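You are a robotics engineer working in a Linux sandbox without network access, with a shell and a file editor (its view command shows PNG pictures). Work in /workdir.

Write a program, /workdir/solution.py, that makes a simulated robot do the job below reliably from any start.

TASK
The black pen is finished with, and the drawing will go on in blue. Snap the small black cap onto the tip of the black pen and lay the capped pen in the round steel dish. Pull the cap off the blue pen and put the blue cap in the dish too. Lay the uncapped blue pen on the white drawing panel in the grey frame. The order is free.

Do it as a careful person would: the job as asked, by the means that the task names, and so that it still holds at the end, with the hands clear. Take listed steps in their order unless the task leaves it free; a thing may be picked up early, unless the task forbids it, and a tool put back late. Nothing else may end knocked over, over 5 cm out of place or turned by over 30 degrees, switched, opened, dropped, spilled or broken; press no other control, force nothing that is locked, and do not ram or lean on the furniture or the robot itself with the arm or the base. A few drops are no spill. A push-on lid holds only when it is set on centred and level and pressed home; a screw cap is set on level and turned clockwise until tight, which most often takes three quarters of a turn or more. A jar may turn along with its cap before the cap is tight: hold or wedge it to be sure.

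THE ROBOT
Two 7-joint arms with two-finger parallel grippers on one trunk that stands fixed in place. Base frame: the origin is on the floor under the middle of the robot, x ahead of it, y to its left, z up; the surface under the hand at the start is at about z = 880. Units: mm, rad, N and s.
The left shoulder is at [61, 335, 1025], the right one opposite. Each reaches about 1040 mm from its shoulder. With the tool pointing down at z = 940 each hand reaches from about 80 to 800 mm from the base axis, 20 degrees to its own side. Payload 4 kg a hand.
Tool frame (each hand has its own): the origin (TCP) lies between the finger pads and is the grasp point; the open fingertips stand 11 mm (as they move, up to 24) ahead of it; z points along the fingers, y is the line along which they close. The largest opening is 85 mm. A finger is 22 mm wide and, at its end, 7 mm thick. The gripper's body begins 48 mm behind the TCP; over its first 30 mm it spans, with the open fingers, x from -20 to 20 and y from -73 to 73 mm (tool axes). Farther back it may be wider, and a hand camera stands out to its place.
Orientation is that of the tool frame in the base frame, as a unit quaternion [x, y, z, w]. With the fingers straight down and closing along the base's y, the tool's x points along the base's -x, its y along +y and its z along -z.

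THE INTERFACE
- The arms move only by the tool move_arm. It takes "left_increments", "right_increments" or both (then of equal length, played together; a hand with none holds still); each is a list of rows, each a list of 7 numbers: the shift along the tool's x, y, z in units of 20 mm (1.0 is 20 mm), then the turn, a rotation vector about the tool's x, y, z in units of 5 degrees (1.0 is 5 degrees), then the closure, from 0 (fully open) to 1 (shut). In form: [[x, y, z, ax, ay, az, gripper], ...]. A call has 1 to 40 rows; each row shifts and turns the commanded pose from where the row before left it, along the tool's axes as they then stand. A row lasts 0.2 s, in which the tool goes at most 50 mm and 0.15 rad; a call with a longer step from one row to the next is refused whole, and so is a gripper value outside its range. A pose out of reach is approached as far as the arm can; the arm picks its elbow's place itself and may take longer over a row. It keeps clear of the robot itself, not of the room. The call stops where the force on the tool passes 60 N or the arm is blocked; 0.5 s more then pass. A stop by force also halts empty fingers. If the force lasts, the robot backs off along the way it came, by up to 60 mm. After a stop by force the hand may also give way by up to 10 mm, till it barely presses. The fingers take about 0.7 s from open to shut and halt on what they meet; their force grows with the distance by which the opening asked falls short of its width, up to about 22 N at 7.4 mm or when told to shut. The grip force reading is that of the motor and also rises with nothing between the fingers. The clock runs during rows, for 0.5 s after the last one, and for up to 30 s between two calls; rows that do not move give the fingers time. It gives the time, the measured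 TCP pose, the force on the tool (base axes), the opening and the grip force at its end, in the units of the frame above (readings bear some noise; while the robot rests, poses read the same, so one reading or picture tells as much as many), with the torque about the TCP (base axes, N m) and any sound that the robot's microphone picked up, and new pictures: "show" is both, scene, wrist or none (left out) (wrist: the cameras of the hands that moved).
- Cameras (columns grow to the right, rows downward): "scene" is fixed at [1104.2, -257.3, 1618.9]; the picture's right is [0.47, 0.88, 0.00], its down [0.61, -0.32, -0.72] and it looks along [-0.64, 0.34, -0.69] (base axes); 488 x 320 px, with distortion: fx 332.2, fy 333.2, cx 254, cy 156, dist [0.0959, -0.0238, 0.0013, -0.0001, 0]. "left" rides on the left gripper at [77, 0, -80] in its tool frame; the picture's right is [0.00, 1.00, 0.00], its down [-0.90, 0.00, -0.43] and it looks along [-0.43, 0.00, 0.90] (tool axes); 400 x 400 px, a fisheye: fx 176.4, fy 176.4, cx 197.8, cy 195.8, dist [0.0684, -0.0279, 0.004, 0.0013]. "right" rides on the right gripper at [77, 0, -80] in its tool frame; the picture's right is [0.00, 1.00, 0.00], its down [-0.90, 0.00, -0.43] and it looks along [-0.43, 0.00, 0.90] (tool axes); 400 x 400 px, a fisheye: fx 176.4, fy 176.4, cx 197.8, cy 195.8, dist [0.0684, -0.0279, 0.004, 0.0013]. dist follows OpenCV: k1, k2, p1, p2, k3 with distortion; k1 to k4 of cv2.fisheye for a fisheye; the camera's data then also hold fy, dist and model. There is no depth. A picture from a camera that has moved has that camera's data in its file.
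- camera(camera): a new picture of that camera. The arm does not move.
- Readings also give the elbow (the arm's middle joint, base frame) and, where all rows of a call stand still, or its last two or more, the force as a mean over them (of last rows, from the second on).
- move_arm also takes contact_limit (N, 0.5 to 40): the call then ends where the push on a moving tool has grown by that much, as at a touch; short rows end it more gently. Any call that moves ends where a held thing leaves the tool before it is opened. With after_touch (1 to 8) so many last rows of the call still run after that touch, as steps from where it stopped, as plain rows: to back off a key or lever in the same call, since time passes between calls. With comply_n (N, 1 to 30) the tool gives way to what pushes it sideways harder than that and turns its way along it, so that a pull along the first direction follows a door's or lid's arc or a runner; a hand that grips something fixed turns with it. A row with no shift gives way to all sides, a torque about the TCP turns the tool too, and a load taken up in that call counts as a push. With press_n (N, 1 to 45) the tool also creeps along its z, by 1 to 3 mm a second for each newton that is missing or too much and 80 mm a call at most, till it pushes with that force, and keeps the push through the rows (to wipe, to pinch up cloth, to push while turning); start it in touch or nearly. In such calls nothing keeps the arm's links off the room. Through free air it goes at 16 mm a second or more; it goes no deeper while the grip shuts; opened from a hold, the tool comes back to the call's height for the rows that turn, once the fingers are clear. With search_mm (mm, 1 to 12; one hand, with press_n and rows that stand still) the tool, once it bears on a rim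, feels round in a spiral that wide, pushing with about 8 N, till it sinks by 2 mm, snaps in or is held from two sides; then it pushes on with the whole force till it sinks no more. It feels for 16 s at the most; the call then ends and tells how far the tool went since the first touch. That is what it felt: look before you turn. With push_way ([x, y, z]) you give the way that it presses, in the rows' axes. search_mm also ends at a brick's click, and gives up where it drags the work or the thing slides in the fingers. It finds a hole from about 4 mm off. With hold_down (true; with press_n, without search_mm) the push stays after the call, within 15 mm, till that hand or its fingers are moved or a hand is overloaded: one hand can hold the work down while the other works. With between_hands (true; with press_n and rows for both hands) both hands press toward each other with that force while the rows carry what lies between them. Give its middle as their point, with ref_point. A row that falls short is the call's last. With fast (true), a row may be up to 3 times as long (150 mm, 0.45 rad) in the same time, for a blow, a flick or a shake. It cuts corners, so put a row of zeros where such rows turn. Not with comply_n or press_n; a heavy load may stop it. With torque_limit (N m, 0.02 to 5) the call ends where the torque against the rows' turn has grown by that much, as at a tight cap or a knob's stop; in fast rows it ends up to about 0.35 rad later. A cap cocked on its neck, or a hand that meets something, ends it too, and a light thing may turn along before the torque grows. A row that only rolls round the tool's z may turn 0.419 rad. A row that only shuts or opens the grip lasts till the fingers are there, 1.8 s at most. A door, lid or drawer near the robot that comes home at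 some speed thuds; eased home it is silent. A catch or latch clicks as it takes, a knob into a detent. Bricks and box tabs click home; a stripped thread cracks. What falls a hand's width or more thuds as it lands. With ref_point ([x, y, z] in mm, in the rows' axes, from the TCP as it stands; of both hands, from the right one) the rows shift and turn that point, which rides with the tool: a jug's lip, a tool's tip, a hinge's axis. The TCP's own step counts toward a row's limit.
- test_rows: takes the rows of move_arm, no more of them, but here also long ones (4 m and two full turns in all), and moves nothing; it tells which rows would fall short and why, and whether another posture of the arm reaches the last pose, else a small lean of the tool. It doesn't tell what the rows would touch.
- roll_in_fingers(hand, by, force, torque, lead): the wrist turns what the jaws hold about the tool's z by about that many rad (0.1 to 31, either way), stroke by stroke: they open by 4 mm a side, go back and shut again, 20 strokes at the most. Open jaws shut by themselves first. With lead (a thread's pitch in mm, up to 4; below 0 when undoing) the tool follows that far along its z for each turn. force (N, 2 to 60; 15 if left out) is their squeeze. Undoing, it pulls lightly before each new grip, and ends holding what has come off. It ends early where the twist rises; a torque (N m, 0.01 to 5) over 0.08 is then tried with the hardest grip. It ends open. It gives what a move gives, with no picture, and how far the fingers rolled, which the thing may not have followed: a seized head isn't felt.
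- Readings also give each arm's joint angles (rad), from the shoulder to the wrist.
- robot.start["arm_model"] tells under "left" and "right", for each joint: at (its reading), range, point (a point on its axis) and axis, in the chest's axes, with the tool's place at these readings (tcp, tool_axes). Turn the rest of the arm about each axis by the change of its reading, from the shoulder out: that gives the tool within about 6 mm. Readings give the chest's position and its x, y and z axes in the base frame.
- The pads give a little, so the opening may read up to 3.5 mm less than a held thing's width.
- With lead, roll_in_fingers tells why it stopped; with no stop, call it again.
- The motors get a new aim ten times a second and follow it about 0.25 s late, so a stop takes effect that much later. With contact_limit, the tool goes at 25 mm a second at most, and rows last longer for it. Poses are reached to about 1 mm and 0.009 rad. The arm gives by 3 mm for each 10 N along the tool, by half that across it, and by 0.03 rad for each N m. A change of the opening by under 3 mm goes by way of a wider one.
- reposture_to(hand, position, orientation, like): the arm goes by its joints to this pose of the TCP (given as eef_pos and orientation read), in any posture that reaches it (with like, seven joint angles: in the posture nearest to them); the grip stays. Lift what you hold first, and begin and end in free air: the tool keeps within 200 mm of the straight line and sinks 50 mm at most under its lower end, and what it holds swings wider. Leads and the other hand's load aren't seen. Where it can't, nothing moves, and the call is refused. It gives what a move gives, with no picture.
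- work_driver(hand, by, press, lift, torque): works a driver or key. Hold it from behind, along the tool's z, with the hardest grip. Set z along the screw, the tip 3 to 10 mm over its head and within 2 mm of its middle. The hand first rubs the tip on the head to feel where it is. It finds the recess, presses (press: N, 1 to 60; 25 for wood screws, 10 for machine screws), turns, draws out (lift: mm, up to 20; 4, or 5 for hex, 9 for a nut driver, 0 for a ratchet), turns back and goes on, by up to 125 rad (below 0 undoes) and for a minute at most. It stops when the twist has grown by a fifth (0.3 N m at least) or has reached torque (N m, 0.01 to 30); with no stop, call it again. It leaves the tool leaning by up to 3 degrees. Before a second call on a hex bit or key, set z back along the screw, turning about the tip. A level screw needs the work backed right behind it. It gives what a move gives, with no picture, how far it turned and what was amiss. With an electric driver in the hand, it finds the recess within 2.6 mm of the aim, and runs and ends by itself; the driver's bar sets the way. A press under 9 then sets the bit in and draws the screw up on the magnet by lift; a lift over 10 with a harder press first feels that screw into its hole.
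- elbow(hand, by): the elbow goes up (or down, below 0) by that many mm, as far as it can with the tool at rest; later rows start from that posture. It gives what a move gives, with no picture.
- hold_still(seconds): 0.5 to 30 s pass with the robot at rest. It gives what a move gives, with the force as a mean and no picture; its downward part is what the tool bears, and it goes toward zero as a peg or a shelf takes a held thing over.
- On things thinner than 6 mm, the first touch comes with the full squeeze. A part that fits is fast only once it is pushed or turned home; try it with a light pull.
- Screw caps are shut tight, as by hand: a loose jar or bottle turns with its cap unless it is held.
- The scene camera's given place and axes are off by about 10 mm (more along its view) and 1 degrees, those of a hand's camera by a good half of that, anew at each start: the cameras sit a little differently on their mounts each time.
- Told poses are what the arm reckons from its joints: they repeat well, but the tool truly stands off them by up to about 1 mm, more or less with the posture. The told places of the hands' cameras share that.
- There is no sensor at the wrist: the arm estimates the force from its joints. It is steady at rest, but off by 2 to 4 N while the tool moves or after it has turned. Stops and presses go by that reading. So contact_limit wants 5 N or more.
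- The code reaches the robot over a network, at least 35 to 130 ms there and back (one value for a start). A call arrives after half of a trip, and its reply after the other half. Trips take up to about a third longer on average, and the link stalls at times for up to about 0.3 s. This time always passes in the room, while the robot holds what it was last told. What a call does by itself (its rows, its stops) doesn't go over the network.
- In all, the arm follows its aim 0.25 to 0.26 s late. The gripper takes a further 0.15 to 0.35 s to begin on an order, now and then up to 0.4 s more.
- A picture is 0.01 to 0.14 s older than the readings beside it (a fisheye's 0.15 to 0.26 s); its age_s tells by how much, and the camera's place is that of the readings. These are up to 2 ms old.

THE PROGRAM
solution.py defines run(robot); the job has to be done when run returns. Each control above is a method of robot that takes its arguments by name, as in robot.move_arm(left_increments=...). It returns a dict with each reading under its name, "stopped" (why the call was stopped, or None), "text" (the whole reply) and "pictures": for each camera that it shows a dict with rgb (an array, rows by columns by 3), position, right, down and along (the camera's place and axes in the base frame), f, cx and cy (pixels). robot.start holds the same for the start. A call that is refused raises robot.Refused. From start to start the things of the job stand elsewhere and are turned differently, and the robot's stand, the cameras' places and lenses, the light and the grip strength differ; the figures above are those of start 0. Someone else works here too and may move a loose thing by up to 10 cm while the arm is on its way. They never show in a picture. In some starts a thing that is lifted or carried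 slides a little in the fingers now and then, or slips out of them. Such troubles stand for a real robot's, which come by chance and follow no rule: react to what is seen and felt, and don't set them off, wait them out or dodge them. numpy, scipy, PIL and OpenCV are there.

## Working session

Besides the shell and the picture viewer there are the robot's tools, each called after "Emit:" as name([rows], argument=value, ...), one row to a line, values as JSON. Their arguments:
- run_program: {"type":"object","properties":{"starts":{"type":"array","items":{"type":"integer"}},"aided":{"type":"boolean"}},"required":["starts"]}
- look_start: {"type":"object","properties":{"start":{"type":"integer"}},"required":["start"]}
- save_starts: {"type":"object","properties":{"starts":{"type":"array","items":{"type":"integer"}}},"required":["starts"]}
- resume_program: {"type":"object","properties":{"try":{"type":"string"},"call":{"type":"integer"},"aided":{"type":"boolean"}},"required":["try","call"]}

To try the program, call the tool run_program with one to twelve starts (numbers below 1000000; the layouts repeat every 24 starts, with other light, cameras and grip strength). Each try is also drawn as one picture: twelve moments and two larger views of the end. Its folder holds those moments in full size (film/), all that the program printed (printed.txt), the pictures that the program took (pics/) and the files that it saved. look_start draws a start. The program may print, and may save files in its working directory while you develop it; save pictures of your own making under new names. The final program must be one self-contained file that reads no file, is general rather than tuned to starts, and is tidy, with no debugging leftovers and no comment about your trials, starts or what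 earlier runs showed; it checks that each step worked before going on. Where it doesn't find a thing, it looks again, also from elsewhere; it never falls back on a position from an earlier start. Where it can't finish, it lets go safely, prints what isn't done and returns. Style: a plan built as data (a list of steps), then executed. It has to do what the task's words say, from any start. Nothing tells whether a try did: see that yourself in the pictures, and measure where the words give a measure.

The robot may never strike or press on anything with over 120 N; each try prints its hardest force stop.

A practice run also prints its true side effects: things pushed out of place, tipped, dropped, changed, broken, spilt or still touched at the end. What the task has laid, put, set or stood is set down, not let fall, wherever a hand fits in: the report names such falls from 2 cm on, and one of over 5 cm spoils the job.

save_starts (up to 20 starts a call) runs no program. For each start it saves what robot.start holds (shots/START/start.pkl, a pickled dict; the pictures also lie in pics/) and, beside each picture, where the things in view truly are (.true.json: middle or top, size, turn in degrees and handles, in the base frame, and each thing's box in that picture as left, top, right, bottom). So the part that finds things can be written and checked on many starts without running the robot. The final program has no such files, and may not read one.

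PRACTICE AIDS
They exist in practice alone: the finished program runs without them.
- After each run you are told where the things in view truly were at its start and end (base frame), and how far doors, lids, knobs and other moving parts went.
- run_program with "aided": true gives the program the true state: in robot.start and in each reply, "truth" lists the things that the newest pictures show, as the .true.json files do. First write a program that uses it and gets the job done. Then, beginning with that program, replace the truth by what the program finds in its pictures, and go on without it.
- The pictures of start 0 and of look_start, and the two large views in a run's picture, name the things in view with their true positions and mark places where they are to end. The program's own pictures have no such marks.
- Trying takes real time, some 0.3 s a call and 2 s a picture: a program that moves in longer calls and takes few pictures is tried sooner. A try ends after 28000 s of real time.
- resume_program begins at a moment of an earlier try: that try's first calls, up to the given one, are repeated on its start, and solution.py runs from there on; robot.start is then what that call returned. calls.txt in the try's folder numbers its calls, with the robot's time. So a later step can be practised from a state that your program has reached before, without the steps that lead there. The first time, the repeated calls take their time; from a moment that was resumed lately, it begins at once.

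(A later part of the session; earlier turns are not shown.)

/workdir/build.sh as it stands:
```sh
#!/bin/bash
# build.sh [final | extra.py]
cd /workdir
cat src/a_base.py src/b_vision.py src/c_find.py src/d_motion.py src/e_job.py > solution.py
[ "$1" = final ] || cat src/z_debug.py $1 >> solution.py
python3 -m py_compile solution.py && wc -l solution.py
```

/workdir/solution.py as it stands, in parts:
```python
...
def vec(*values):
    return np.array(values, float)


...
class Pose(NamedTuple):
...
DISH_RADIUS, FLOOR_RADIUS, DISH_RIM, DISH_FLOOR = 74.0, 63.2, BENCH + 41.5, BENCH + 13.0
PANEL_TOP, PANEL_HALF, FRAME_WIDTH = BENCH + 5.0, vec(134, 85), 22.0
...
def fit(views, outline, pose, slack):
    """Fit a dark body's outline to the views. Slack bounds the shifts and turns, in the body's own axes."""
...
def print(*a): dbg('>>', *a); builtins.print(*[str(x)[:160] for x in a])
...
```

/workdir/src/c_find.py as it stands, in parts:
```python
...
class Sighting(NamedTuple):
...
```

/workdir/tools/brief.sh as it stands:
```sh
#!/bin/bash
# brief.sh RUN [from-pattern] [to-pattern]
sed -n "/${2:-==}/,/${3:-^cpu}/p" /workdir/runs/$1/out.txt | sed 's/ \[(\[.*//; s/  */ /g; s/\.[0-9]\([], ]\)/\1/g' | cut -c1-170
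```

View /workdir/view/a.png

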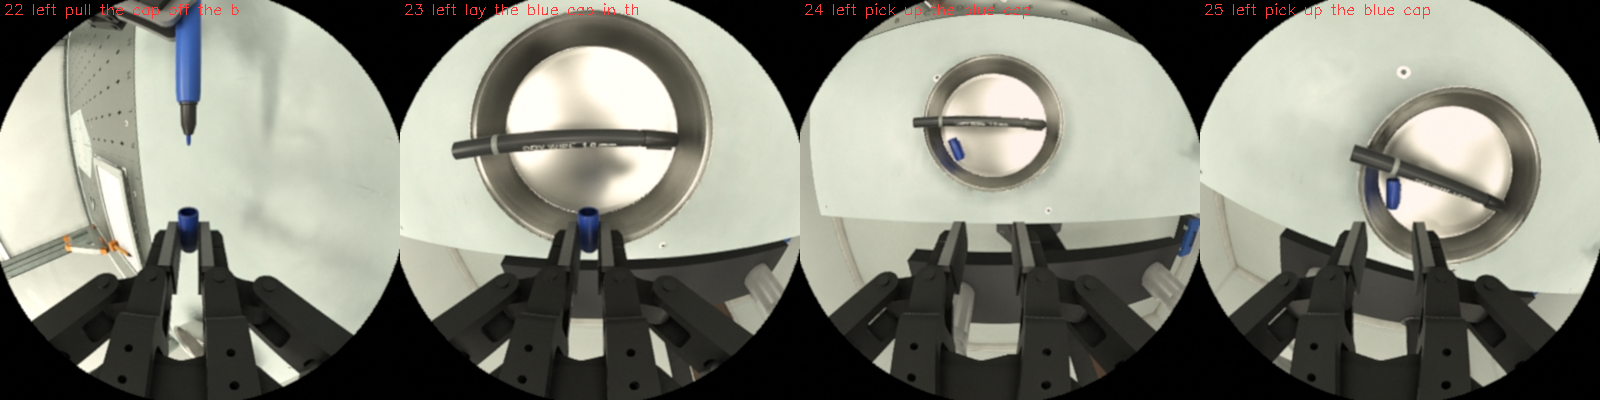

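```bash
cd /workdir && ./build.sh final && awk 'length>120{print FILENAME": "FNR": "length": "$0}' solution.py; python3 -m pyflakes solution.py 2>&1 | head; python3 - <<'E'
import ast,re
s=open('solution.py').read();t=ast.parse(s)
names=set()
for n in ast.walk(t):
    if isinstance(n,(ast.FunctionDef,ast.ClassDef)): names.add(n.name)
    elif isinstance(n,ast.Name) and isinstance(n.ctx,ast.Store): names.add(n.id)
    elif isinstance(n,ast.Attribute) and isinstance(n.ctx,ast.Store): names.add(n.attr)
    elif isinstance(n,ast.alias): names.add(n.asname or n.name)
    elif isinstance(n,ast.arg): names.add(n.arg)
print([n for n in names if len(re.findall(r'\b'+re.escape(n)+r'\b',s))<2])
E
tools/brief.sh 021_start9 '== lay the blue pen' | head -70; tools/brief.sh 021_start8 '== lay the blue pen' | head -40
```

```text
1131 solution.py
solution.py: 380: 124:     return Sighting(quality, fit([view], dish_floor_outline, Pose(vec(*place[:2], DISH_FLOOR)), (12, 12, 1, 0.1, 0.1, 0.1)))
solution.py: 387: 127:     points = np.concatenate([np.append(a * run + 1j * b, a + 1j * b * run) for a, b in (PANEL_HALF, PANEL_HALF + FRAME_WIDTH)])
python3.13: No module named pyflakes
['__matmul__']
== lay the blue pen on the drawing panel t203 call 143
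 view 26 right [675 18 949] call 147
 find_panel 0.76 [800 124 885. ] h90 t0.0
 clutter_on 334
!! drop ['lay the blue pen', 'right', 0, 0] [724, 44, 946]
>> lay the blue pen on the drawing panel: the blue pen slipped out of the fingers
== pick up the blue pen t219 call 151
 t220 ([410, 361, 1030], [-0, -1, -2], 23.7) ([795, 81, 943], [-1, 1, -0], 28.2) 
 test: right hand would fall short: row 1, 2, 3 (row 1: joint 4 at its end (1 is at the shoulder); short by 4 mm and 0.035 rad; no clear posture reaches the last pose fro
 view 27 right [ 680 40. 1050] call 157
 find_rod 0.83 [724 48 885] h36 t0.0
 find_rod 0.00 None
 view 28 right [719 44 961] call 161
 find_rod 0.78 [721 46 890] h37 t-0.2
 view 29 right [716 42 935] call 165
 fit_rod 0.88 [722 47 894] h36 t-0.8
 t234 ([409, 361, 1030], [-1, 0, -1], 23.7) ([717, 43, 916], [-0, 0, 0], 28.2) TOUCH 
 t237 ([410, 361, 1030], [-0, 0, -1], 23.7) ([718, 43, 916], [0, 0, -1], 10.9) 
 view 30 right [717 43 951] call 174
 fit_rod 0.96 [722 47 930] h36 t-0.3
 fit_rod 0.96 [723 47 930] h37 t-2.5
 grasp right [-7 -0. 20] h0 t35 change [-0 0. -0. ] [ 0. -0 0. ]
== lay the blue pen on the drawing panel t240 call 174
 view 31 right [677 17 947] call 177
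 find_panel 0.77 [799 125 885. ] h90 t0.0
 clutter_on 340
 view 32 right [794 83. 942. ] call 181
 fit_rod 0.96 [799 86 920] h32 t0.0
 fit_rod 0.96 [799 86 921. ] h32 t-2.1
 grasp right [-7 -0. 20] h0 t35 change [ 0 0. -0. ] [ 0. -0 0. ]
 t251 ([410, 361, 1030], [-1, -0, -2], 23.7) ([794, 82, 912], [0, 1, 0], 10.9) TOUCH 
 t254 ([410, 361, 1030], [0, -0, -2], 23.7) ([794, 82, 913], [0, 1, -0], 24.0) 
 view 33 right [793 82 983] call 189
 fit_rod 0.92 [801 87 892] h31 t-0.2
== check that all lies in its place t257 call 189
 view 34 left [ 558 282 1009] call 193
 fit_rod 0.93 [558. 282 914] h-90 t-13.3
 view 35 left [525 270 994] call 196
 fit_rod 0.95 [525. 269 901. ] h0 t0.4
 view 36 right [790 78 981] call 200
 fit_rod 0.94 [801 87. 891] h31 t-0.3
== withdraw the left hand t274 call 200
== withdraw the right hand t280 call 202
>> The job is done.
cpu 27 calls 203 views 37
== lay the blue pen on the drawing panel t196 call 131
 view 23 right [631 17 947] call 134
 find_panel 0.74 [750 126 885. ] h90 t0.0
 clutter_on 323
!! drop ['lay the blue pen', 'right', 0, 0] [724, 78, 942]
>> lay the blue pen on the drawing panel: the blue pen slipped out of the fingers
== pick up the blue pen t210 call 138
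 t212 ([410, 373, 1029], [3, 0, -2], 24.5) ([745, 93, 941], [-0, -0, -0], 27.9) 
 test: right hand would fall short: row 2, 3 (row 2: joint 4 at its end (1 is at the shoulder); short by 9 mm and 0.07 rad; no clear posture reaches the last pose from he
 view 24 right [ 680 39 1050] call 144
 find_rod 0.67 [723 77 887. ] h31 t0.3
 view 25 right [ 599 -59 1029] call 148
 find_rod 0.87 [727 81. 886. ] h31 t0.1
 view 26 right [722. 77 962] call 152
 find_rod 0.82 [724 77 890. ] h32 t-0.1
== check that all lies in its place t222 call 152
 view 27 left [ 387 345 1009] call 155
 fit_rod 0.86 [386 345 915] h-90 t-13.1
 view 28 left [353 332 994] call 158
 fit_rod 0.93 [353 332 900] h-0 t0.6
 view 29 right [714 70 979] call 161
 fit_rod 0.87 [724 78. 890] h32 t-0.2
== withdraw the left hand t230 call 161
== withdraw the right hand t234 call 163
>> The job is done.
cpu 27 calls 164 views 30
```

```bash
cd /workdir && python3 - <<'E'
p='src/c_find.py';s=open(p).read()
s=s.replace('''    return Sighting(quality, fit([view], dish_floor_outline, Pose(vec(*place[:2], DISH_FLOOR)), (12, 12, 1, 0.1, 0.1, 0.1)))
''','''    floor = Pose(vec(*place[:2], DISH_FLOOR))
    return Sighting(quality, fit([view], dish_floor_outline, floor, (12, 12, 1, 0.1, 0.1, 0.1)))
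''')
s=s.replace('''    points = np.concatenate([np.append(a * run + 1j * b, a + 1j * b * run) for a, b in (PANEL_HALF, PANEL_HALF + FRAME_WIDTH)])
''','''    points = np.concatenate([np.append(a * run + 1j * b, a + 1j * b * run)
                             for a, b in (PANEL_HALF, PANEL_HALF + FRAME_WIDTH)])
''')
open(p,'w').write(s)
E
./build.sh final; awk 'length>120' solution.py; grep -n "open(\|pickle\|truth" solution.py
```

```text
1133 solution.py
```

Emit:
run_program(starts=[120,121,122,123,124,125,126,127,128,129,130,131])

```text
start 120: the program ran to its end; ended at 240 s after 157 calls; force stops 0; side effects: none; picture: runs/022_start120/film.png
truly, at the start (base frame, mm): pen middle [559.0, 99.0, 885.0], turned -90.0 degrees; steel parts dish middle [477.0, 511.0, 901.0], turned 174.0 degrees; pen middle [558.0, -150.0, 886.0], turned -90.0 degrees; white drawing panel top [798.0, 174.0, 885.0], turned -90.0 degrees; pen cap middle [500.0, -31.0, 893.0], turned -90.0 degrees; pen cap middle [621.0, -151.0, 885.0], turned -90.0 degrees; wavy front clamp lever middle [691.0, 365.0, 894.0], turned to -0.0 degrees (shut 0.0, open 90.0); wavy contour stand middle [719.0, 396.0, 1019.0], turned -135.0 degrees; wavy rear clamp lever middle [741.0, 415.0, 894.0], turned to -0.0 degrees (shut 0.0, open 90.0); spiral contour stand middle [819.0, 446.0, 1029.0], turned -135.0 degrees; spiral front clamp lever middle [791.0, 415.0, 894.0], turned to -0.0 degrees (shut 0.0, open 90.0); pen cap middle [730.0, -373.0, 893.0], turned -70.0 degrees; drawing frame middle [800.0, 175.0, 883.0], turned -90.0 degrees; white drawing panel middle [798.0, 167.0, 884.0], turned -90.0 degrees
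truly, at the end (base frame, mm): pen middle [477.0, 526.0, 915.0], turned 166.0 degrees; steel parts dish middle [477.0, 511.0, 901.0], turned 174.0 degrees; pen middle [800.0, 136.0, 890.0], turned -55.0 degrees; white drawing panel top [798.0, 174.0, 885.0], turned -90.0 degrees; pen cap middle [476.0, 466.0, 902.0], turned -175.0 degrees; pen cap middle [442.0, 515.0, 899.0], turned -90.0 degrees; wavy front clamp lever middle [691.0, 365.0, 894.0], turned to -0.0 degrees (shut 0.0, open 90.0); wavy contour stand middle [719.0, 396.0, 1019.0], turned -135.0 degrees; pen cap middle [730.0, -373.0, 893.0], turned -70.0 degrees; ruler middle [672.0, -478.0, 882.0], turned -88.0 degrees
truly, parts that move: wavy front clamp lever turns from 0 (shut) to 90 (open) degrees: -0 at the start, -0 to -0 on the way, -0 at the end; wavy rear clamp lever turns from 0 (shut) to 90 (open) degrees: -0 at the start, -0 to -0 on the way, -0 at the end; spiral front clamp lever turns from 0 (shut) to 90 (open) degrees: -0 at the start, -0 to -0 on the way, -0 at the end; spiral rear clamp lever turns from 0 (shut) to 90 (open) degrees: -0 at the start, -0 to -0 on the way, -0 at the end
The job is done.

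start 121: the program ran to its end; ended at 261 s after 175 calls; force stops 0; side effects: none; picture: runs/022_start121/film.png
truly, at the start (base frame, mm): pen middle [459.0, 99.0, 885.0], turned -90.0 degrees; steel parts dish middle [306.0, 217.0, 901.0], turned -108.0 degrees; pen middle [458.0, -150.0, 886.0], turned -90.0 degrees; white drawing panel top [698.0, 174.0, 885.0], turned -90.0 degrees; pen cap middle [521.0, -151.0, 885.0], turned -90.0 degrees; pen cap middle [400.0, -31.0, 893.0], turned -90.0 degrees; pen cap middle [630.0, -373.0, 893.0], turned -70.0 degrees; wavy front clamp lever middle [591.0, 365.0, 894.0], turned to -0.0 degrees (shut 0.0, open 90.0); wavy contour stand middle [619.0, 396.0, 1019.0], turned -135.0 degrees; ruler middle [572.0, -478.0, 882.0], turned -88.0 degrees
truly, at the end (base frame, mm): pen middle [304.0, 233.0, 915.0], turned 8.0 degrees; steel parts dish middle [306.0, 217.0, 901.0], turned -108.0 degrees; pen middle [701.0, 137.0, 890.0], turned -52.0 degrees; white drawing panel top [698.0, 174.0, 885.0], turned -90.0 degrees; pen cap middle [303.0, 172.0, 902.0], turned 175.0 degrees; pen cap middle [272.0, 220.0, 899.0], turned -90.0 degrees; wavy front clamp lever middle [591.0, 365.0, 894.0], turned to -0.0 degrees (shut 0.0, open 90.0); wavy contour stand middle [619.0, 396.0, 1019.0], turned -135.0 degrees; pen cap middle [630.0, -373.0, 893.0], turned -70.0 degrees; wavy rear clamp lever middle [641.0, 415.0, 894.0], turned to -0.0 degrees (shut 0.0, open 90.0); ruler middle [572.0, -478.0, 882.0], turned -88.0 degrees; white drawing panel middle [698.0, 167.0, 884.0], turned -90.0 degrees; drawing frame middle [700.0, 175.0, 883.0], turned -90.0 degrees; pen middle [709.0, 267.0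, 894.0], turned 107.0 degrees; spiral front clamp lever middle [691.0, 415.0, 894.0], turned to -0.0 degrees (shut 0.0, open 90.0); spiral contour stand middle [719.0, 446.0, 1029.0], turned -135.0 degrees
truly, parts that move: wavy front clamp lever turns from 0 (shut) to 90 (open) degrees: -0 at the start, -0 to -0 on the way, -0 at the end; wavy rear clamp lever turns from 0 (shut) to 90 (open) degrees: -0 at the start, -0 to -0 on the way, -0 at the end; spiral front clamp lever turns from 0 (shut) to 90 (open) degrees: -0 at the start, -0 to -0 on the way, -0 at the end; spiral rear clamp lever turns from 0 (shut) to 90 (open) degrees: -0 at the start, -0 to -0 on the way, -0 at the end
pick up the black pen: the black pen is no longer where it was seen
The job is done.

start 122: the program ran to its end; ended at 241 s after 169 calls; force stops 0; side effects: none; picture: runs/022_start122/film.png
truly, at the start (base frame, mm): pen middle [509.0, 49.0, 885.0], turned -90.0 degrees; steel parts dish middle [429.0, 317.0, 901.0], turned -164.0 degrees; pen middle [508.0, -200.0, 886.0], turned -90.0 degrees; white drawing panel top [748.0, 124.0, 885.0], turned -90.0 degrees; pen cap middle [450.0, -81.0, 893.0], turned -90.0 degrees; pen cap middle [571.0, -201.0, 885.0], turned -90.0 degrees; wavy front clamp lever middle [641.0, 315.0, 894.0], turned to -0.0 degrees (shut 0.0, open 90.0); wavy contour stand middle [669.0, 346.0, 1019.0], turned -135.0 degrees; wavy rear clamp lever middle [691.0, 365.0, 894.0], turned to -0.0 degrees (shut 0.0, open 90.0); white drawing panel middle [748.0, 117.0, 884.0], turned -90.0 degrees; drawing frame middle [750.0, 125.0, 883.0], turned -90.0 degrees; spiral contour stand middle [769.0, 396.0, 1029.0],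 turned -135.0 degrees; spiral front clamp lever middle [741.0, 365.0, 894.0], turned to -0.0 degrees (shut 0.0, open 90.0)
truly, at the end (base frame, mm): pen middle [430.0, 332.0, 915.0], turned -4.0 degrees; steel parts dish middle [429.0, 317.0, 901.0], turned -164.0 degrees; pen middle [750.0, 87.0, 890.0], turned -56.0 degrees; white drawing panel top [748.0, 124.0, 885.0], turned -90.0 degrees; pen cap middle [429.0, 272.0, 902.0], turned -178.0 degrees; pen cap middle [395.0, 317.0, 899.0], turned -90.0 degrees; wavy front clamp lever middle [641.0, 315.0, 894.0], turned to -0.0 degrees (shut 0.0, open 90.0); wavy contour stand middle [669.0, 346.0, 1019.0], turned -135.0 degrees; wavy rear clamp lever middle [691.0, 365.0, 894.0], turned to -0.0 degrees (shut 0.0, open 90.0); pen cap middle [680.0, -423.0, 893.0], turned -70.0 degrees; white drawing panel middle [748.0, 117.0, 884.0], turned -90.0 degrees; drawing frame middle [750.0, 125.0, 883.0], turned -90.0 degrees; spiral front clamp lever middle [741.0, 365.0, 894.0], turned to -0.0 degrees (shut 0.0, open 90.0); spiral contour stand middle [769.0, 396.0, 1029.0], turned -135.0 degrees; ruler middle [622.0, -528.0, 882.0], turned -88.0 degrees
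truly, parts that move: wavy front clamp lever turns from 0 (shut) to 90 (open) degrees: -0 at the start, -0 to -0 on the way, -0 at the end; wavy rear clamp lever turns from 0 (shut) to 90 (open) degrees: -0 at the start, -0 to -0 on the way, -0 at the end; spiral front clamp lever turns from 0 (shut) to 90 (open) degrees: -0 at the start, -0 to -0 on the way, -0 at the end; spiral rear clamp lever turns from 0 (shut) to 90 (open) degrees: -0 at the start, -0 to -0 on the way, -0 at the end
The job is done.

start 123: the program ran to its end; ended at 229 s after 158 calls; force stops 0; side effects: none; picture: runs/022_start123/film.png
truly, at the start (base frame, mm): pen middle [508.0, -1.0, 885.0], turned -90.0 degrees; steel parts dish middle [476.0, 432.0, 901.0], turned 76.0 degrees; pen middle [508.0, -250.0, 886.0], turned -90.0 degrees; white drawing panel top [748.0, 74.0, 885.0], turned -90.0 degrees; pen cap middle [450.0, -131.0, 893.0], turned -90.0 degrees; wavy front clamp lever middle [641.0, 265.0, 894.0], turned to -0.0 degrees (shut 0.0, open 90.0); wavy contour stand middle [669.0, 296.0, 1019.0], turned -135.0 degrees; pen cap middle [571.0, -251.0, 885.0], turned -90.0 degrees; wavy rear clamp lever middle [691.0, 315.0, 894.0], turned to -0.0 degrees (shut 0.0, open 90.0); main switch middle [306.0, -220.0, 785.0], turned to 90.0 degrees (shut 0.0, open 90.0); white drawing panel middle [748.0, 67.0, 884.0], turned -90.0 degrees; drawing frame middle [750.0, 75.0, 883.0], turned -90.0 degrees; spiral contour stand middle [769.0, 346.0, 1029.0], turned -135.0 degrees; spiral front clamp lever middle [741.0, 315.0, 894.0], turned to -0.0 degrees (shut 0.0, open 90.0); pen middle [759.0, 167.0, 894.0], turned 107.0 degrees
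truly, at the end (base frame, mm): pen middle [477.0, 447.0, 916.0], turned 168.0 degrees; steel parts dish middle [476.0, 432.0, 901.0], turned 76.0 degrees; pen middle [752.0, 45.0, 890.0], turned -59.0 degrees; white drawing panel top [748.0, 74.0, 885.0], turned -90.0 degrees; pen cap middle [476.0, 387.0, 902.0], turned -180.0 degrees; pen cap middle [442.0, 449.0, 900.0], turned -90.0 degrees; main switch middle [306.0, -220.0, 785.0], turned to 90.0 degrees (shut 0.0, open 90.0); light knob middle [305.0, -320.0, 785.0], turned to 90.0 degrees (shut 0.0, open 90.0); wavy front clamp lever middle [641.0, 265.0, 894.0], turned to -0.0 degrees (shut 0.0, open 90.0); wavy contour stand middle [669.0, 296.0, 1019.0], turned -135.0 degrees; wavy rear clamp lever middle [691.0, 315.0, 894.0], turned to -0.0 degrees (shut 0.0, open 90.0); spiral front clamp lever middle [741.0, 315.0, 894.0], turned to -0.0 degrees (shut 0.0, open 90.0); spiral contour stand middle [769.0, 346.0, 1029.0], turned -135.0 degrees; pen cap middle [680.0, -473.0, 893.0], turned -70.0 degrees; drawing frame middle [750.0, 75.0, 883.0], turned -90.0 degrees; white drawing panel middle [748.0, 67.0, 884.0], turned -90.0 degrees
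truly, parts that move: wavy front clamp lever turns from 0 (shut) to 90 (open) degrees: -0 at the start, -0 to -0 on the way, -0 at the end; wavy rear clamp lever turns from 0 (shut) to 90 (open) degrees: -0 at the start, -0 to -0 on the way, -0 at the end; main switch turns from 0 (shut) to 90 (open) degrees: 90 at the start, 90 to 90 on the way, 90 at the end; spiral front clamp lever turns from 0 (shut) to 90 (open) degrees: -0 at the start, -0 to -0 on the way, -0 at the end; spiral rear clamp lever turns from 0 (shut) to 90 (open) degrees: -0 at the start, -0 to -0 on the way, -0 at the end; pen drawer slides from 0 (shut) to 400 (open) mm: 0 at the start, 0 to 0 on the way, 0 at the end; light knob turns from 0 (shut) to 90 (open) degrees: 90 at the start, 90 to 90 on the way, 90 at the end
The job is done.

start 124: the program ran to its end; ended at 248 s after 166 calls; force stops 0; side effects: none; picture: runs/022_start124/film.png
truly, at the start (base frame, mm): pen middle [558.0, 50.0, 885.0], turned -90.0 degrees; steel parts dish middle [471.0, 226.0, 901.0], turned 163.0 degrees; pen middle [558.0, -200.0, 886.0], turned -90.0 degrees; white drawing panel top [798.0, 124.0, 885.0], turned -90.0 degrees; pen cap middle [500.0, -81.0, 893.0], turned -90.0 degrees; wavy front clamp lever middle [690.0, 315.0, 894.0], turned to -0.0 degrees (shut 0.0, open 90.0); wavy contour stand middle [719.0, 346.0, 1019.0], turned -135.0 degrees; main switch middle [356.0, -170.0, 785.0], turned to 90.0 degrees (shut 0.0, open 90.0); pen cap middle [621.0, -201.0, 885.0], turned -90.0 degrees; light knob middle [355.0, -270.0, 785.0], turned to 90.0 degrees (shut 0.0, open 90.0); wavy rear clamp lever middle [740.0, 365.0, 894.0], turned to -0.0 degrees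 (shut 0.0, open 90.0); white drawing panel middle [798.0, 118.0, 884.0], turned -90.0 degrees; drawing frame middle [800.0, 125.0, 883.0], turned -90.0 degrees
truly, at the end (base frame, mm): pen middle [471.0, 241.0, 915.0], turned 169.0 degrees; steel parts dish middle [471.0, 226.0, 901.0], turned 164.0 degrees; pen middle [800.0, 87.0, 890.0], turned -59.0 degrees; white drawing panel top [798.0, 124.0, 885.0], turned -90.0 degrees; pen cap middle [437.0, 228.0, 899.0], turned -90.0 degrees; pen cap middle [471.0, 180.0, 902.0], turned -180.0 degrees; wavy front clamp lever middle [690.0, 315.0, 894.0], turned to -0.0 degrees (shut 0.0, open 90.0); wavy contour stand middle [719.0, 346.0, 1019.0], turned -135.0 degrees; wavy rear clamp lever middle [740.0, 365.0, 894.0], turned to -0.0 degrees (shut 0.0, open 90.0)
truly, parts that move: wavy front clamp lever turns from 0 (shut) to 90 (open) degrees: -0 at the start, -0 to -0 on the way, -0 at the end; main switch turns from 0 (shut) to 90 (open) degrees: 90 at the start, 90 to 90 on the way, 90 at the end; light knob turns from 0 (shut) to 90 (open) degrees: 90 at the start, 90 to 90 on the way, 90 at the end; wavy rear clamp lever turns from 0 (shut) to 90 (open) degrees: -0 at the start, -0 to -0 on the way, -0 at the end; spiral front clamp lever turns from 0 (shut) to 90 (open) degrees: -0 at the start, -0 to -0 on the way, -0 at the end; spiral rear clamp lever turns from 0 (shut) to 90 (open) degrees: -0 at the start, -0 to -0 on the way, -0 at the end
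The job is done.

start 125: the program ran to its end; ended at 235 s after 164 calls; force stops 0; side effects: none; picture: runs/022_start125/film.png
truly, at the start (base frame, mm): pen middle [508.0, -1.0, 885.0], turned -90.0 degrees; steel parts dish middle [383.0, 177.0, 901.0], turned -155.0 degrees; pen middle [508.0, -250.0, 886.0], turned -90.0 degrees; white drawing panel top [748.0, 74.0, 885.0], turned -90.0 degrees; pen cap middle [450.0, -131.0, 893.0], turned -90.0 degrees; wavy front clamp lever middle [641.0, 265.0, 894.0], turned to -0.0 degrees (shut 0.0, open 90.0); wavy contour stand middle [669.0, 296.0, 1019.0], turned -135.0 degrees; pen cap middle [571.0, -251.0, 885.0], turned -90.0 degrees; wavy rear clamp lever middle [691.0, 315.0, 894.0], turned to -0.0 degrees (shut 0.0, open 90.0); white drawing panel middle [748.0, 67.0, 884.0], turned -90.0 degrees; drawing frame middle [750.0, 75.0, 883.0], turned -90.0 degrees; pen middle [759.0, 167.0, 894.0], turned 107.0 degrees; spiral front clamp lever middle [741.0, 315.0, 894.0], turned to -0.0 degrees (shut 0.0, open 90.0); spiral contour stand middle [769.0, 346.0, 1029.0], turned -135.0 degrees
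truly, at the end (base frame, mm): pen middle [383.0, 192.0, 916.0], turned 168.0 degrees; steel parts dish middle [383.0, 177.0, 901.0], turned -155.0 degrees; pen middle [750.0, 37.0, 890.0], turned -59.0 degrees; white drawing panel top [748.0, 74.0, 885.0], turned -90.0 degrees; pen cap middle [349.0, 180.0, 899.0], turned -90.0 degrees; pen cap middle [383.0, 132.0, 902.0], turned 179.0 degrees; wavy front clamp lever middle [641.0, 265.0, 894.0], turned to -0.0 degrees (shut 0.0, open 90.0); wavy contour stand middle [669.0, 296.0, 1019.0], turned -135.0 degrees; wavy rear clamp lever middle [691.0, 315.0, 894.0], turned to -0.0 degrees (shut 0.0, open 90.0); spiral front clamp lever middle [741.0, 315.0, 894.0], turned to -0.0 degrees (shut 0.0, open 90.0); spiral contour stand middle [769.0, 346.0, 1029.0], turned -135.0 degrees; pen cap middle [680.0, -473.0, 893.0], turned -70.0 degrees; drawing frame middle [750.0, 75.0, 883.0], turned -90.0 degrees; white drawing panel middle [748.0, 67.0, 884.0], turned -90.0 degrees
truly, parts that move: wavy front clamp lever turns from 0 (shut) to 90 (open) degrees: -0 at the start, -0 to -0 on the way, -0 at the end; wavy rear clamp lever turns from 0 (shut) to 90 (open) degrees: -0 at the start, -0 to -0 on the way, -0 at the end; spiral front clamp lever turns from 0 (shut) to 90 (open) degrees: -0 at the start, -0 to -0 on the way, -0 at the end; spiral rear clamp lever turns from 0 (shut) to 90 (open) degrees: -0 at the start, -0 to -0 on the way, -0 at the end
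The job is done.

start 126: the program ran to its end; ended at 274 s after 198 calls; force stops 0; side effects: none; picture: runs/022_start126/film.png
truly, at the start (base frame, mm): pen middle [508.0, -1.0, 885.0], turned -90.0 degrees; steel parts dish middle [521.0, 116.0, 901.0], turned 161.0 degrees; pen middle [508.0, -250.0, 886.0], turned -90.0 degrees; white drawing panel top [748.0, 74.0, 885.0], turned -90.0 degrees; pen cap middle [450.0, -131.0, 893.0], turned -90.0 degrees; wavy front clamp lever middle [641.0, 265.0, 894.0], turned to -0.0 degrees (shut 0.0, open 90.0); wavy contour stand middle [669.0, 296.0, 1019.0], turned -135.0 degrees; pen cap middle [571.0, -251.0, 885.0], turned -90.0 degrees; wavy rear clamp lever middle [691.0, 315.0, 894.0], turned to -0.0 degrees (shut 0.0, open 90.0); white drawing panel middle [748.0, 67.0, 884.0], turned -90.0 degrees; drawing frame middle [750.0, 75.0, 883.0], turned -90.0 degrees; spiral contour stand middle [769.0, 346.0, 1029.0], turned -135.0 degrees; spiral front clamp lever middle [741.0, 315.0, 894.0], turned to -0.0 degrees (shut 0.0, open 90.0); pen middle [759.0, 167.0, 894.0], turned 107.0 degrees
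truly, at the end (base frame, mm): pen middle [521.0, 131.0, 915.0], turned 166.0 degrees; steel parts dish middle [521.0, 116.0, 901.0], turned 161.0 degrees; pen middle [752.0, 46.0, 890.0], turned -59.0 degrees; white drawing panel top [748.0, 74.0, 885.0], turned -90.0 degrees; pen cap middle [486.0, 119.0, 899.0], turned -90.0 degrees; pen cap middle [521.0, 71.0, 902.0], turned -175.0 degrees; wavy front clamp lever middle [641.0, 265.0, 894.0], turned to -0.0 degrees (shut 0.0, open 90.0); wavy contour stand middle [669.0, 296.0, 1019.0], turned -135.0 degrees; wavy rear clamp lever middle [691.0, 315.0, 894.0], turned to -0.0 degrees (shut 0.0, open 90.0); spiral front clamp lever middle [741.0, 315.0, 894.0], turned to -0.0 degrees (shut 0.0, open 90.0); spiral contour stand middle [769.0, 346.0, 1029.0], turned -135.0 degrees; pen cap middle [680.0, -473.0, 893.0], turned -70.0 degrees; drawing frame middle [750.0, 75.0, 883.0], turned -90.0 degrees; white drawing panel middle [748.0, 67.0, 884.0], turned -90.0 degrees
truly, parts that move: wavy front clamp lever turns from 0 (shut) to 90 (open) degrees: -0 at the start, -0 to -0 on the way, -0 at the end; wavy rear clamp lever turns from 0 (shut) to 90 (open) degrees: -0 at the start, -0 to -0 on the way, -0 at the end; spiral front clamp lever turns from 0 (shut) to 90 (open) degrees: -0 at the start, -0 to -0 on the way, -0 at the end; spiral rear clamp lever turns from 0 (shut) to 90 (open) degrees: -0 at the start, -0 to -0 on the way, -0 at the end
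pick up the black cap: the right hand did not get to its aim
The job is done.

start 127: the program ran to its end; ended at 359 s after 249 calls; force stops 7, the hardest at 76 N; side effects: none; picture: runs/022_start127/film.png
truly, at the start (base frame, mm): pen middle [509.0, 49.0, 885.0], turned -90.0 degrees; steel parts dish middle [365.0, 390.0, 901.0], turned -177.0 degrees; pen middle [508.0, -200.0, 886.0], turned -90.0 degrees; white drawing panel top [748.0, 124.0, 885.0], turned -90.0 degrees; pen cap middle [450.0, -81.0, 893.0], turned -90.0 degrees; pen cap middle [571.0, -201.0, 885.0], turned -90.0 degrees; wavy front clamp lever middle [641.0, 315.0, 894.0], turned to -0.0 degrees (shut 0.0, open 90.0); wavy contour stand middle [669.0, 346.0, 1019.0], turned -135.0 degrees; wavy rear clamp lever middle [691.0, 365.0, 894.0], turned to -0.0 degrees (shut 0.0, open 90.0); white drawing panel middle [748.0, 117.0, 884.0], turned -90.0 degrees; drawing frame middle [750.0, 125.0, 883.0], turned -90.0 degrees; spiral front clamp lever middle [741.0, 365.0, 894.0], turned to -0.0 degrees (shut 0.0, open 90.0); spiral contour stand middle [769.0, 396.0, 1029.0], turned -135.0 degrees; pen middle [759.0, 217.0, 894.0], turned 107.0 degrees; pen cap middle [680.0, -423.0, 893.0], turned -70.0 degrees
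truly, at the end (base frame, mm): pen middle [368.0, 406.0, 916.0], turned 176.0 degrees; steel parts dish middle [365.0, 390.0, 901.0], turned -177.0 degrees; pen middle [750.0, 85.0, 890.0], turned -57.0 degrees; white drawing panel top [748.0, 124.0, 885.0], turned -90.0 degrees; pen cap middle [367.0, 345.0, 903.0], turned -173.0 degrees; pen cap middle [331.0, 392.0, 899.0], turned -90.0 degrees; wavy front clamp lever middle [641.0, 315.0, 894.0], turned to -0.0 degrees (shut 0.0, open 90.0); wavy contour stand middle [669.0, 346.0, 1019.0], turned -135.0 degrees; wavy rear clamp lever middle [691.0, 365.0, 894.0], turned to -0.0 degrees (shut 0.0, open 90.0); pen cap middle [680.0, -423.0, 893.0], turned -70.0 degrees; white drawing panel middle [748.0, 117.0, 884.0], turned -90.0 degrees; drawing frame middle [750.0, 125.0, 883.0], turned -90.0 degrees; spiral front clamp lever middle [741.0, 365.0, 894.0], turned to -0.0 degrees (shut 0.0, open 90.0); ruler middle [622.0, -528.0, 882.0], turned -88.0 degrees; spiral contour stand middle [769.0, 396.0, 1029.0], turned -135.0 degrees
truly, parts that move: wavy front clamp lever turns from 0 (shut) to 90 (open) degrees: -0 at the start, -0 to -0 on the way, -0 at the end; wavy rear clamp lever turns from 0 (shut) to 90 (open) degrees: -0 at the start, -0 to -0 on the way, -0 at the end; spiral front clamp lever turns from 0 (shut) to 90 (open) degrees: -0 at the start, -0 to -0 on the way, -0 at the end; spiral rear clamp lever turns from 0 (shut) to 90 (open) degrees: -0 at the start, -0 to -0 on the way, -0 at the end; wand switch slides from 0 (shut) to 8 (open) mm: 0 at the start, 0 to 0 on the way, 0 at the end
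lay the black pen in the dish: the black pen is not seen in its place
pick up the black pen: the right hand did not get to its aim
pick up the black pen: the right hand did not get to its aim
pick up the black pen: the right hand did not get to its aim
pick up the black pen: the right hand did not get to its aim
pick up the black pen: the right hand did not get to its aim
withdraw the right hand: stopped in row 3 (right hand): the force on the tool passed its limit at 60 N (the readings are from after the stop); the commanded pose is now the measured one
pick up the blue pen: stopped in row 3 (right hand): the force on the tool passed its limit at 60 N (the readings are from after the stop); the commanded pose is now the measured one
pick up the blue pen: stopped in row 3 (right hand): the force on the tool passed its limit at 62 N (the readings are from after the stop); the commanded pose is now the measured one
pick up the blue pen: stopped in row 3 (right hand): the force on the tool passed its limit at 60 N (the readings are from after the stop); the commanded pose is now the measured one
Not done: pick up the black pen; lay the black pen in the dish

start 128: the program ran to its end; ended at 226 s after 159 calls; force stops 0; side effects: none; picture: runs/022_start128/film.png
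truly, at the start (base frame, mm): pen middle [509.0, 49.0, 885.0], turned -90.0 degrees; steel parts dish middle [387.0, 329.0, 901.0], turned -91.0 degrees; pen middle [508.0, -200.0, 886.0], turned -90.0 degrees; white drawing panel top [748.0, 124.0, 885.0], turned -90.0 degrees; pen cap middle [450.0, -81.0, 893.0], turned -90.0 degrees; pen cap middle [571.0, -201.0, 885.0], turned -90.0 degrees; white drawing panel middle [748.0, 117.0, 884.0], turned -90.0 degrees; wavy front clamp lever middle [641.0, 315.0, 894.0], turned to -0.0 degrees (shut 0.0, open 90.0)
truly, at the end (base frame, mm): pen middle [388.0, 344.0, 915.0], turned 169.0 degrees; steel parts dish middle [387.0, 329.0, 901.0], turned -91.0 degrees; pen middle [750.0, 86.0, 890.0], turned -56.0 degrees; white drawing panel top [748.0, 124.0, 885.0], turned -90.0 degrees; pen cap middle [387.0, 284.0, 902.0], turned -180.0 degrees; pen cap middle [352.0, 331.0, 899.0], turned -90.0 degrees; wavy front clamp lever middle [641.0, 315.0, 894.0], turned to -0.0 degrees (shut 0.0, open 90.0); wavy contour stand middle [669.0, 346.0, 1019.0], turned -135.0 degrees; wavy rear clamp lever middle [691.0, 365.0, 894.0], turned to -0.0 degrees (shut 0.0, open 90.0); pen cap middle [680.0, -423.0, 893.0], turned -70.0 degrees; white drawing panel middle [748.0, 117.0, 884.0], turned -90.0 degrees; drawing frame middle [750.0, 125.0, 883.0], turned -90.0 degrees; spiral front clamp lever middle [741.0, 365.0, 894.0], turned to -0.0 degrees (shut 0.0, open 90.0); spiral contour stand middle [769.0, 396.0, 1029.0], turned -135.0 degrees; ruler middle [622.0, -528.0, 882.0], turned -88.0 degrees
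truly, parts that move: wavy front clamp lever turns from 0 (shut) to 90 (open) degrees: -0 at the start, -0 to -0 on the way, -0 at the end; wavy rear clamp lever turns from 0 (shut) to 90 (open) degrees: -0 at the start, -0 to -0 on the way, -0 at the end; spiral front clamp lever turns from 0 (shut) to 90 (open) degrees: -0 at the start, -0 to -0 on the way, -0 at the end; spiral rear clamp lever turns from 0 (shut) to 90 (open) degrees: -0 at the start, -0 to -0 on the way, -0 at the end
The job is done.

start 129: the program ran to its end; ended at 233 s after 162 calls; force stops 0; side effects: none; picture: runs/022_start129/film.png
truly, at the start (base frame, mm): pen middle [558.0, 50.0, 885.0], turned -90.0 degrees; steel parts dish middle [558.0, 267.0, 901.0], turned 78.0 degrees; pen middle [558.0, -200.0, 886.0], turned -90.0 degrees; white drawing panel top [798.0, 124.0, 885.0], turned -90.0 degrees; pen cap middle [500.0, -81.0, 893.0], turned -90.0 degrees; pen cap middle [621.0, -201.0, 885.0], turned -90.0 degrees; main switch middle [356.0, -170.0, 785.0], turned to 90.0 degrees (shut 0.0, open 90.0); light knob middle [355.0, -270.0, 785.0], turned to 90.0 degrees (shut 0.0, open 90.0); pen cap middle [730.0, -423.0, 893.0], turned -70.0 degrees
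truly, at the end (base frame, mm): pen middle [558.0, 283.0, 916.0], turned 168.0 degrees; steel parts dish middle [558.0, 267.0, 901.0], turned 78.0 degrees; pen middle [800.0, 86.0, 890.0], turned -58.0 degrees; white drawing panel top [798.0, 124.0, 885.0], turned -90.0 degrees; pen cap middle [523.0, 269.0, 899.0], turned -90.0 degrees; pen cap middle [557.0, 222.0, 902.0], turned -180.0 degrees; wavy front clamp lever middle [690.0, 315.0, 894.0], turned to -0.0 degrees (shut 0.0, open 90.0); wavy contour stand middle [719.0, 346.0, 1019.0], turned -135.0 degrees; wavy rear clamp lever middle [740.0, 365.0, 894.0], turned to -0.0 degrees (shut 0.0, open 90.0); pen cap middle [730.0, -423.0, 893.0], turned -70.0 degrees
truly, parts that move: main switch turns from 0 (shut) to 90 (open) degrees: 90 at the start, 90 to 90 on the way, 90 at the end; light knob turns from 0 (shut) to 90 (open) degrees: 90 at the start, 90 to 90 on the way, 90 at the end; wavy front clamp lever turns from 0 (shut) to 90 (open) degrees: -0 at the start, -0 to -0 on the way, -0 at the end; wavy rear clamp lever turns from 0 (shut) to 90 (open) degrees: -0 at the start, -0 to -0 on the way, -0 at the end; spiral front clamp lever turns from 0 (shut) to 90 (open) degrees: -0 at the start, -0 to -0 on the way, -0 at the end; spiral rear clamp lever turns from 0 (shut) to 90 (open) degrees: -0 at the start, -0 to -0 on the way, -0 at the end
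The job is done.

start 130: the program ran to its end; ended at 228 s after 157 calls; force stops 0; side effects: none; picture: runs/022_start130/film.png
truly, at the start (base frame, mm): pen middle [509.0, 49.0, 885.0], turned -90.0 degrees; steel parts dish middle [402.0, 426.0, 901.0], turned 73.0 degrees; pen middle [508.0, -200.0, 886.0], turned -90.0 degrees; white drawing panel top [748.0, 124.0, 885.0], turned -90.0 degrees; pen cap middle [450.0, -81.0, 893.0], turned -90.0 degrees; pen cap middle [571.0, -201.0, 885.0], turned -90.0 degrees; wavy front clamp lever middle [641.0, 315.0, 894.0], turned to -0.0 degrees (shut 0.0, open 90.0); wavy contour stand middle [669.0, 346.0, 1019.0], turned -135.0 degrees; wavy rear clamp lever middle [691.0, 365.0, 894.0], turned to -0.0 degrees (shut 0.0, open 90.0); spiral contour stand middle [769.0, 396.0, 1029.0], turned -135.0 degrees; spiral front clamp lever middle [741.0, 365.0, 894.0], turned to -0.0 degrees (shut 0.0, open 90.0)
truly, at the end (base frame, mm): pen middle [402.0, 441.0, 915.0], turned 168.0 degrees; steel parts dish middle [402.0, 426.0, 901.0], turned 73.0 degrees; pen middle [752.0, 87.0, 890.0], turned -56.0 degrees; white drawing panel top [748.0, 124.0, 885.0], turned -90.0 degrees; pen cap middle [401.0, 381.0, 902.0], turned 175.0 degrees; pen cap middle [367.0, 428.0, 899.0], turned -90.0 degrees; wavy front clamp lever middle [641.0, 315.0, 894.0], turned to -0.0 degrees (shut 0.0, open 90.0); wavy contour stand middle [669.0, 346.0, 1019.0], turned -135.0 degrees; wavy rear clamp lever middle [691.0, 365.0, 894.0], turned to -0.0 degrees (shut 0.0, open 90.0); pen cap middle [680.0, -423.0, 893.0], turned -70.0 degrees; white drawing panel middle [748.0, 117.0, 884.0], turned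 -90.0 degrees; drawing frame middle [750.0, 125.0, 883.0], turned -90.0 degrees; spiral front clamp lever middle [741.0, 365.0, 894.0], turned to -0.0 degrees (shut 0.0, open 90.0); spiral contour stand middle [769.0, 396.0, 1029.0], turned -135.0 degrees; ruler middle [622.0, -528.0, 882.0], turned -88.0 degrees; pen middle [759.0, 217.0, 894.0], turned 107.0 degrees
truly, parts that move: wavy front clamp lever turns from 0 (shut) to 90 (open) degrees: -0 at the start, -0 to -0 on the way, -0 at the end; wavy rear clamp lever turns from 0 (shut) to 90 (open) degrees: -0 at the start, -0 to -0 on the way, -0 at the end; spiral front clamp lever turns from 0 (shut) to 90 (open) degrees: -0 at the start, -0 to -0 on the way, -0 at the end; spiral rear clamp lever turns from 0 (shut) to 90 (open) degrees: -0 at the start, -0 to -0 on the way, -0 at the end
The job is done.

start 131: the program ran to its end; ended at 242 s after 181 calls; force stops 0; side effects: none; picture: runs/022_start131/film.png
truly, at the start (base frame, mm): pen middle [508.0, 50.0, 885.0], turned -90.0 degrees; steel parts dish middle [438.0, 466.0, 901.0], turned -150.0 degrees; pen middle [508.0, -200.0, 886.0], turned -90.0 degrees; white drawing panel top [748.0, 124.0, 885.0], turned -90.0 degrees; pen cap middle [450.0, -81.0, 893.0], turned -90.0 degrees; pen cap middle [571.0, -201.0, 885.0], turned -90.0 degrees; wavy contour stand middle [669.0, 346.0, 1019.0], turned -135.0 degrees; wavy front clamp lever middle [640.0, 315.0, 894.0], turned to -0.0 degrees (shut 0.0, open 90.0); wavy rear clamp lever middle [690.0, 365.0, 894.0], turned to -0.0 degrees (shut 0.0, open 90.0); spiral contour stand middle [769.0, 396.0, 1029.0], turned -135.0 degrees; spiral front clamp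 lever middle [740.0, 365.0, 894.0], turned to -0.0 degrees (shut 0.0, open 90.0); pen middle [759.0, 217.0, 894.0], turned 107.0 degrees; drawing frame middle [750.0, 125.0, 883.0], turned -90.0 degrees; white drawing panel middle [748.0, 118.0, 884.0], turned -90.0 degrees; spiral rear clamp lever middle [790.0, 415.0, 894.0], turned to -0.0 degrees (shut 0.0, open 90.0); pen cap middle [680.0, -423.0, 893.0], turned -70.0 degrees
truly, at the end (base frame, mm): pen middle [438.0, 481.0, 916.0], turned 87.0 degrees; steel parts dish middle [438.0, 466.0, 901.0], turned -150.0 degrees; pen middle [744.0, 94.0, 891.0], turned -58.0 degrees; white drawing panel top [748.0, 124.0, 885.0], turned -90.0 degrees; pen cap middle [437.0, 420.0, 902.0], turned -180.0 degrees; pen cap middle [404.0, 468.0, 899.0], turned -90.0 degrees; wavy front clamp lever middle [640.0, 315.0, 894.0], turned to -0.0 degrees (shut 0.0, open 90.0); wavy contour stand middle [669.0, 346.0, 1019.0], turned -135.0 degrees; wavy rear clamp lever middle [690.0, 365.0, 894.0], turned to -0.0 degrees (shut 0.0, open 90.0); pen cap middle [680.0, -423.0, 893.0], turned -70.0 degrees; white drawing panel middle [748.0, 118.0, 884.0], turned -90.0 degrees; drawing frame middle [750.0, 125.0, 883.0], turned -90.0 degrees; spiral front clamp lever middle [740.0, 365.0, 894.0], turned to -0.0 degrees (shut 0.0, open 90.0); spiral contour stand middle [769.0, 396.0, 1029.0], turned -135.0 degrees; ruler middle [622.0, -528.0, 882.0], turned -88.0 degrees; pen middle [759.0, 217.0, 894.0], turned 107.0 degrees
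truly, parts that move: wavy front clamp lever turns from 0 (shut) to 90 (open) degrees: -0 at the start, -0 to -0 on the way, -0 at the end; wavy rear clamp lever turns from 0 (shut) to 90 (open) degrees: -0 at the start, -0 to -0 on the way, -0 at the end; spiral front clamp lever turns from 0 (shut) to 90 (open) degrees: -0 at the start, -0 to -0 on the way, -0 at the end; spiral rear clamp lever turns from 0 (shut) to 90 (open) degrees: -0 at the start, -0 to -0 on the way, -0 at the end
pick up the black pen: the black pen is no longer where it was seen
lay the blue pen on the drawing panel: the blue pen slipped out of the fingers
The job is done.
```

View /workdir/runs/022_start127/film.png

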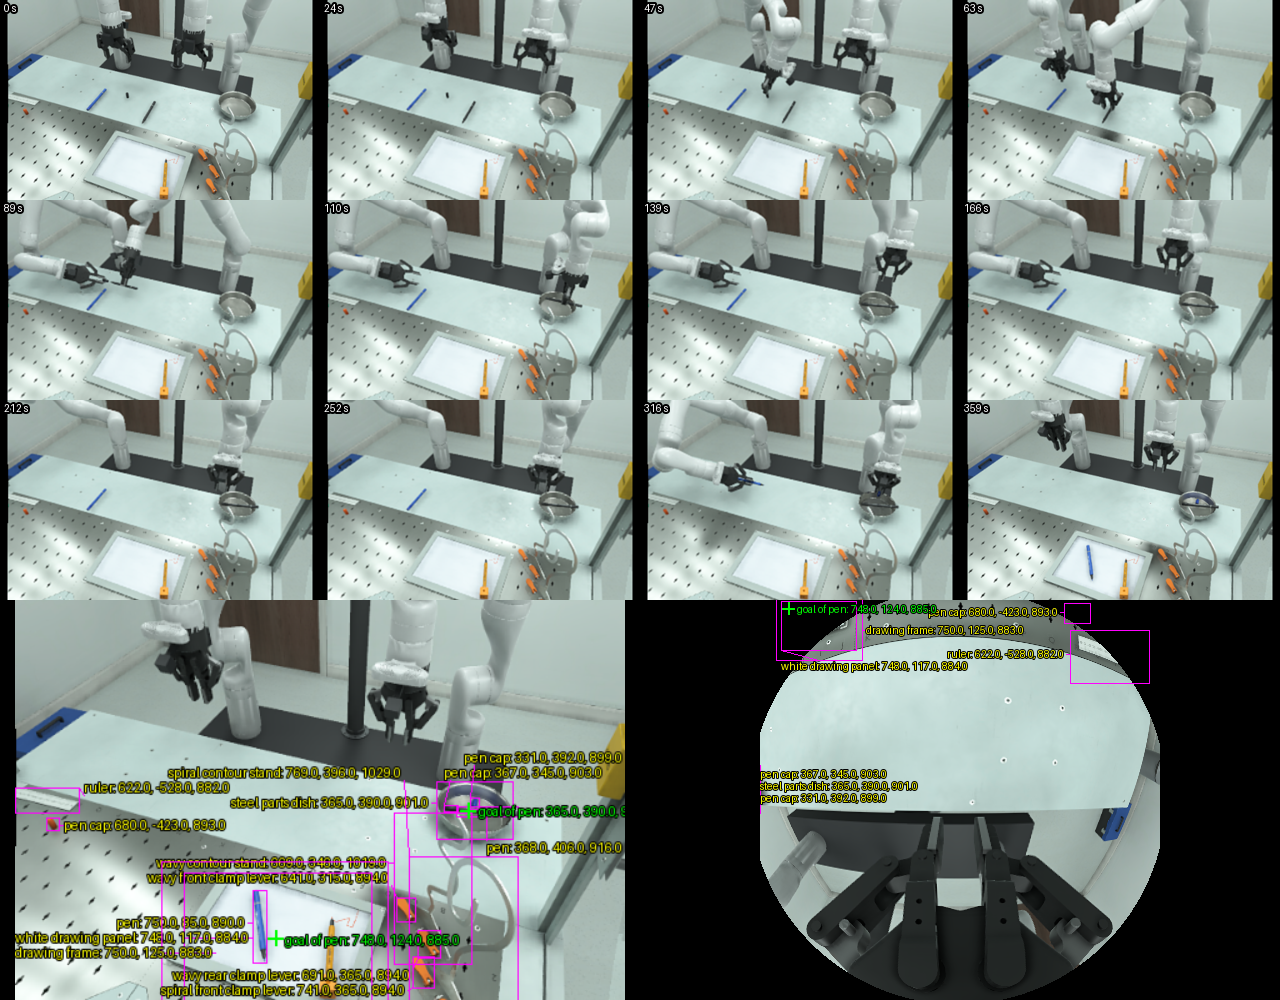

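```bash
cd /workdir && cp solution.py final_022.py && ls runs/022_start127/pics | grep png | tr '\n' ' '; sed -n 85,175p runs/022_start127/calls.txt | tr '\n' ';'; ./build.sh
```

```text
000_left.png 000_right.png 000_scene.png 004_left.png 008_right.png 013_right.png 018_left.png 023_right.png 029_right.png 033_right.png 047_left.png 052_left.png 063_left.png 069_right.png 071_left.png 076_right.png 078_left.png 090_left.png 094_left.png 096_left.png 106_left.png 111_left.png 116_left.png 121_left.png 126_left.png 131_left.png 135_left.png 140_left.png 144_left.png 150_right.png 155_right.png 159_right.png 163_right.png 168_right.png 172_right.png 219_right.png 223_right.png 233_right.png 242_left.png 248_left.png 252_left.png 260_left.png 263_right.png 268_right.png 276_right.png 279_left.png 283_right.png 85 123.3 s move_arm;86 124.4 s hold_still;87 124.5 s camera;88 126.0 s move_arm;89 126.0 s test_rows;90 126.8 s move_arm;91 127.9 s hold_still;92 128.0 s camera;93 131.2 s test_rows;94 134.9 s move_arm;95 136.1 s hold_still;96 136.1 s camera;97 139.4 s test_rows;98 143.2 s move_arm;99 144.4 s hold_still;100 144.4 s camera;101 147.7 s test_rows;102 151.5 s move_arm;103 152.7 s hold_still;104 152.7 s camera;105 154.6 s test_rows;106 155.9 s move_arm;107 157.1 s hold_still;108 157.1 s camera;109 159.2 s test_rows;110 161.1 s move_arm;111 162.2 s hold_still;112 162.3 s camera;113 166.1 s test_rows;114 167.7 s move_arm;115 168.8 s hold_still;116 168.8 s camera;117 171.3 s test_rows;118 173.2 s move_arm;119 174.4 s hold_still;120 174.4 s camera;121 179.4 s move_arm;122 179.5 s test_rows;123 182.9 s move_arm;124 184.0 s hold_still;125 184.1 s camera;126 184.8 s test_rows;127 188.4 s move_arm;128 189.6 s hold_still;129 189.6 s camera;130 190.1 s test_rows;131 191.5 s move_arm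;132 192.6 s hold_still;133 192.7 s camera;134 193.7 s test_rows;135 196.0 s move_arm;136 197.2 s hold_still;137 197.2 s camera;138 197.8 s test_rows;139 200.0 s move_arm;140 201.1 s hold_still;141 201.2 s camera;142 201.9 s test_rows;143 204.3 s move_arm;144 205.4 s hold_still;145 205.5 s camera;146 211.7 s move_arm;147 212.8 s hold_still;148 213.6 s move_arm;149 216.3 s reposture_to;150 217.5 s hold_still;151 222.4 s move_arm;152 223.6 s hold_still;153 224.8 s move_arm;154 227.6 s reposture_to;155 228.8 s hold_still;156 231.3 s move_arm;157 232.5 s hold_still;158 233.2 s move_arm;159 235.9 s reposture_to;160 237.1 s hold_still;161 241.8 s move_arm;162 242.9 s hold_still;163 244.1 s move_arm;164 246.9 s reposture_to;165 248.1 s hold_still;166 251.6 s move_arm;167 252.7 s hold_still;168 253.8 s move_arm;169 256.5 s reposture_to;170 257.6 s hold_still;171 259.2 s move_arm;172 260.2 s move_arm;173 261.4 s hold_still;174 262.5 s move_arm;175 262.6 s test_rows;1191 solution.py
```

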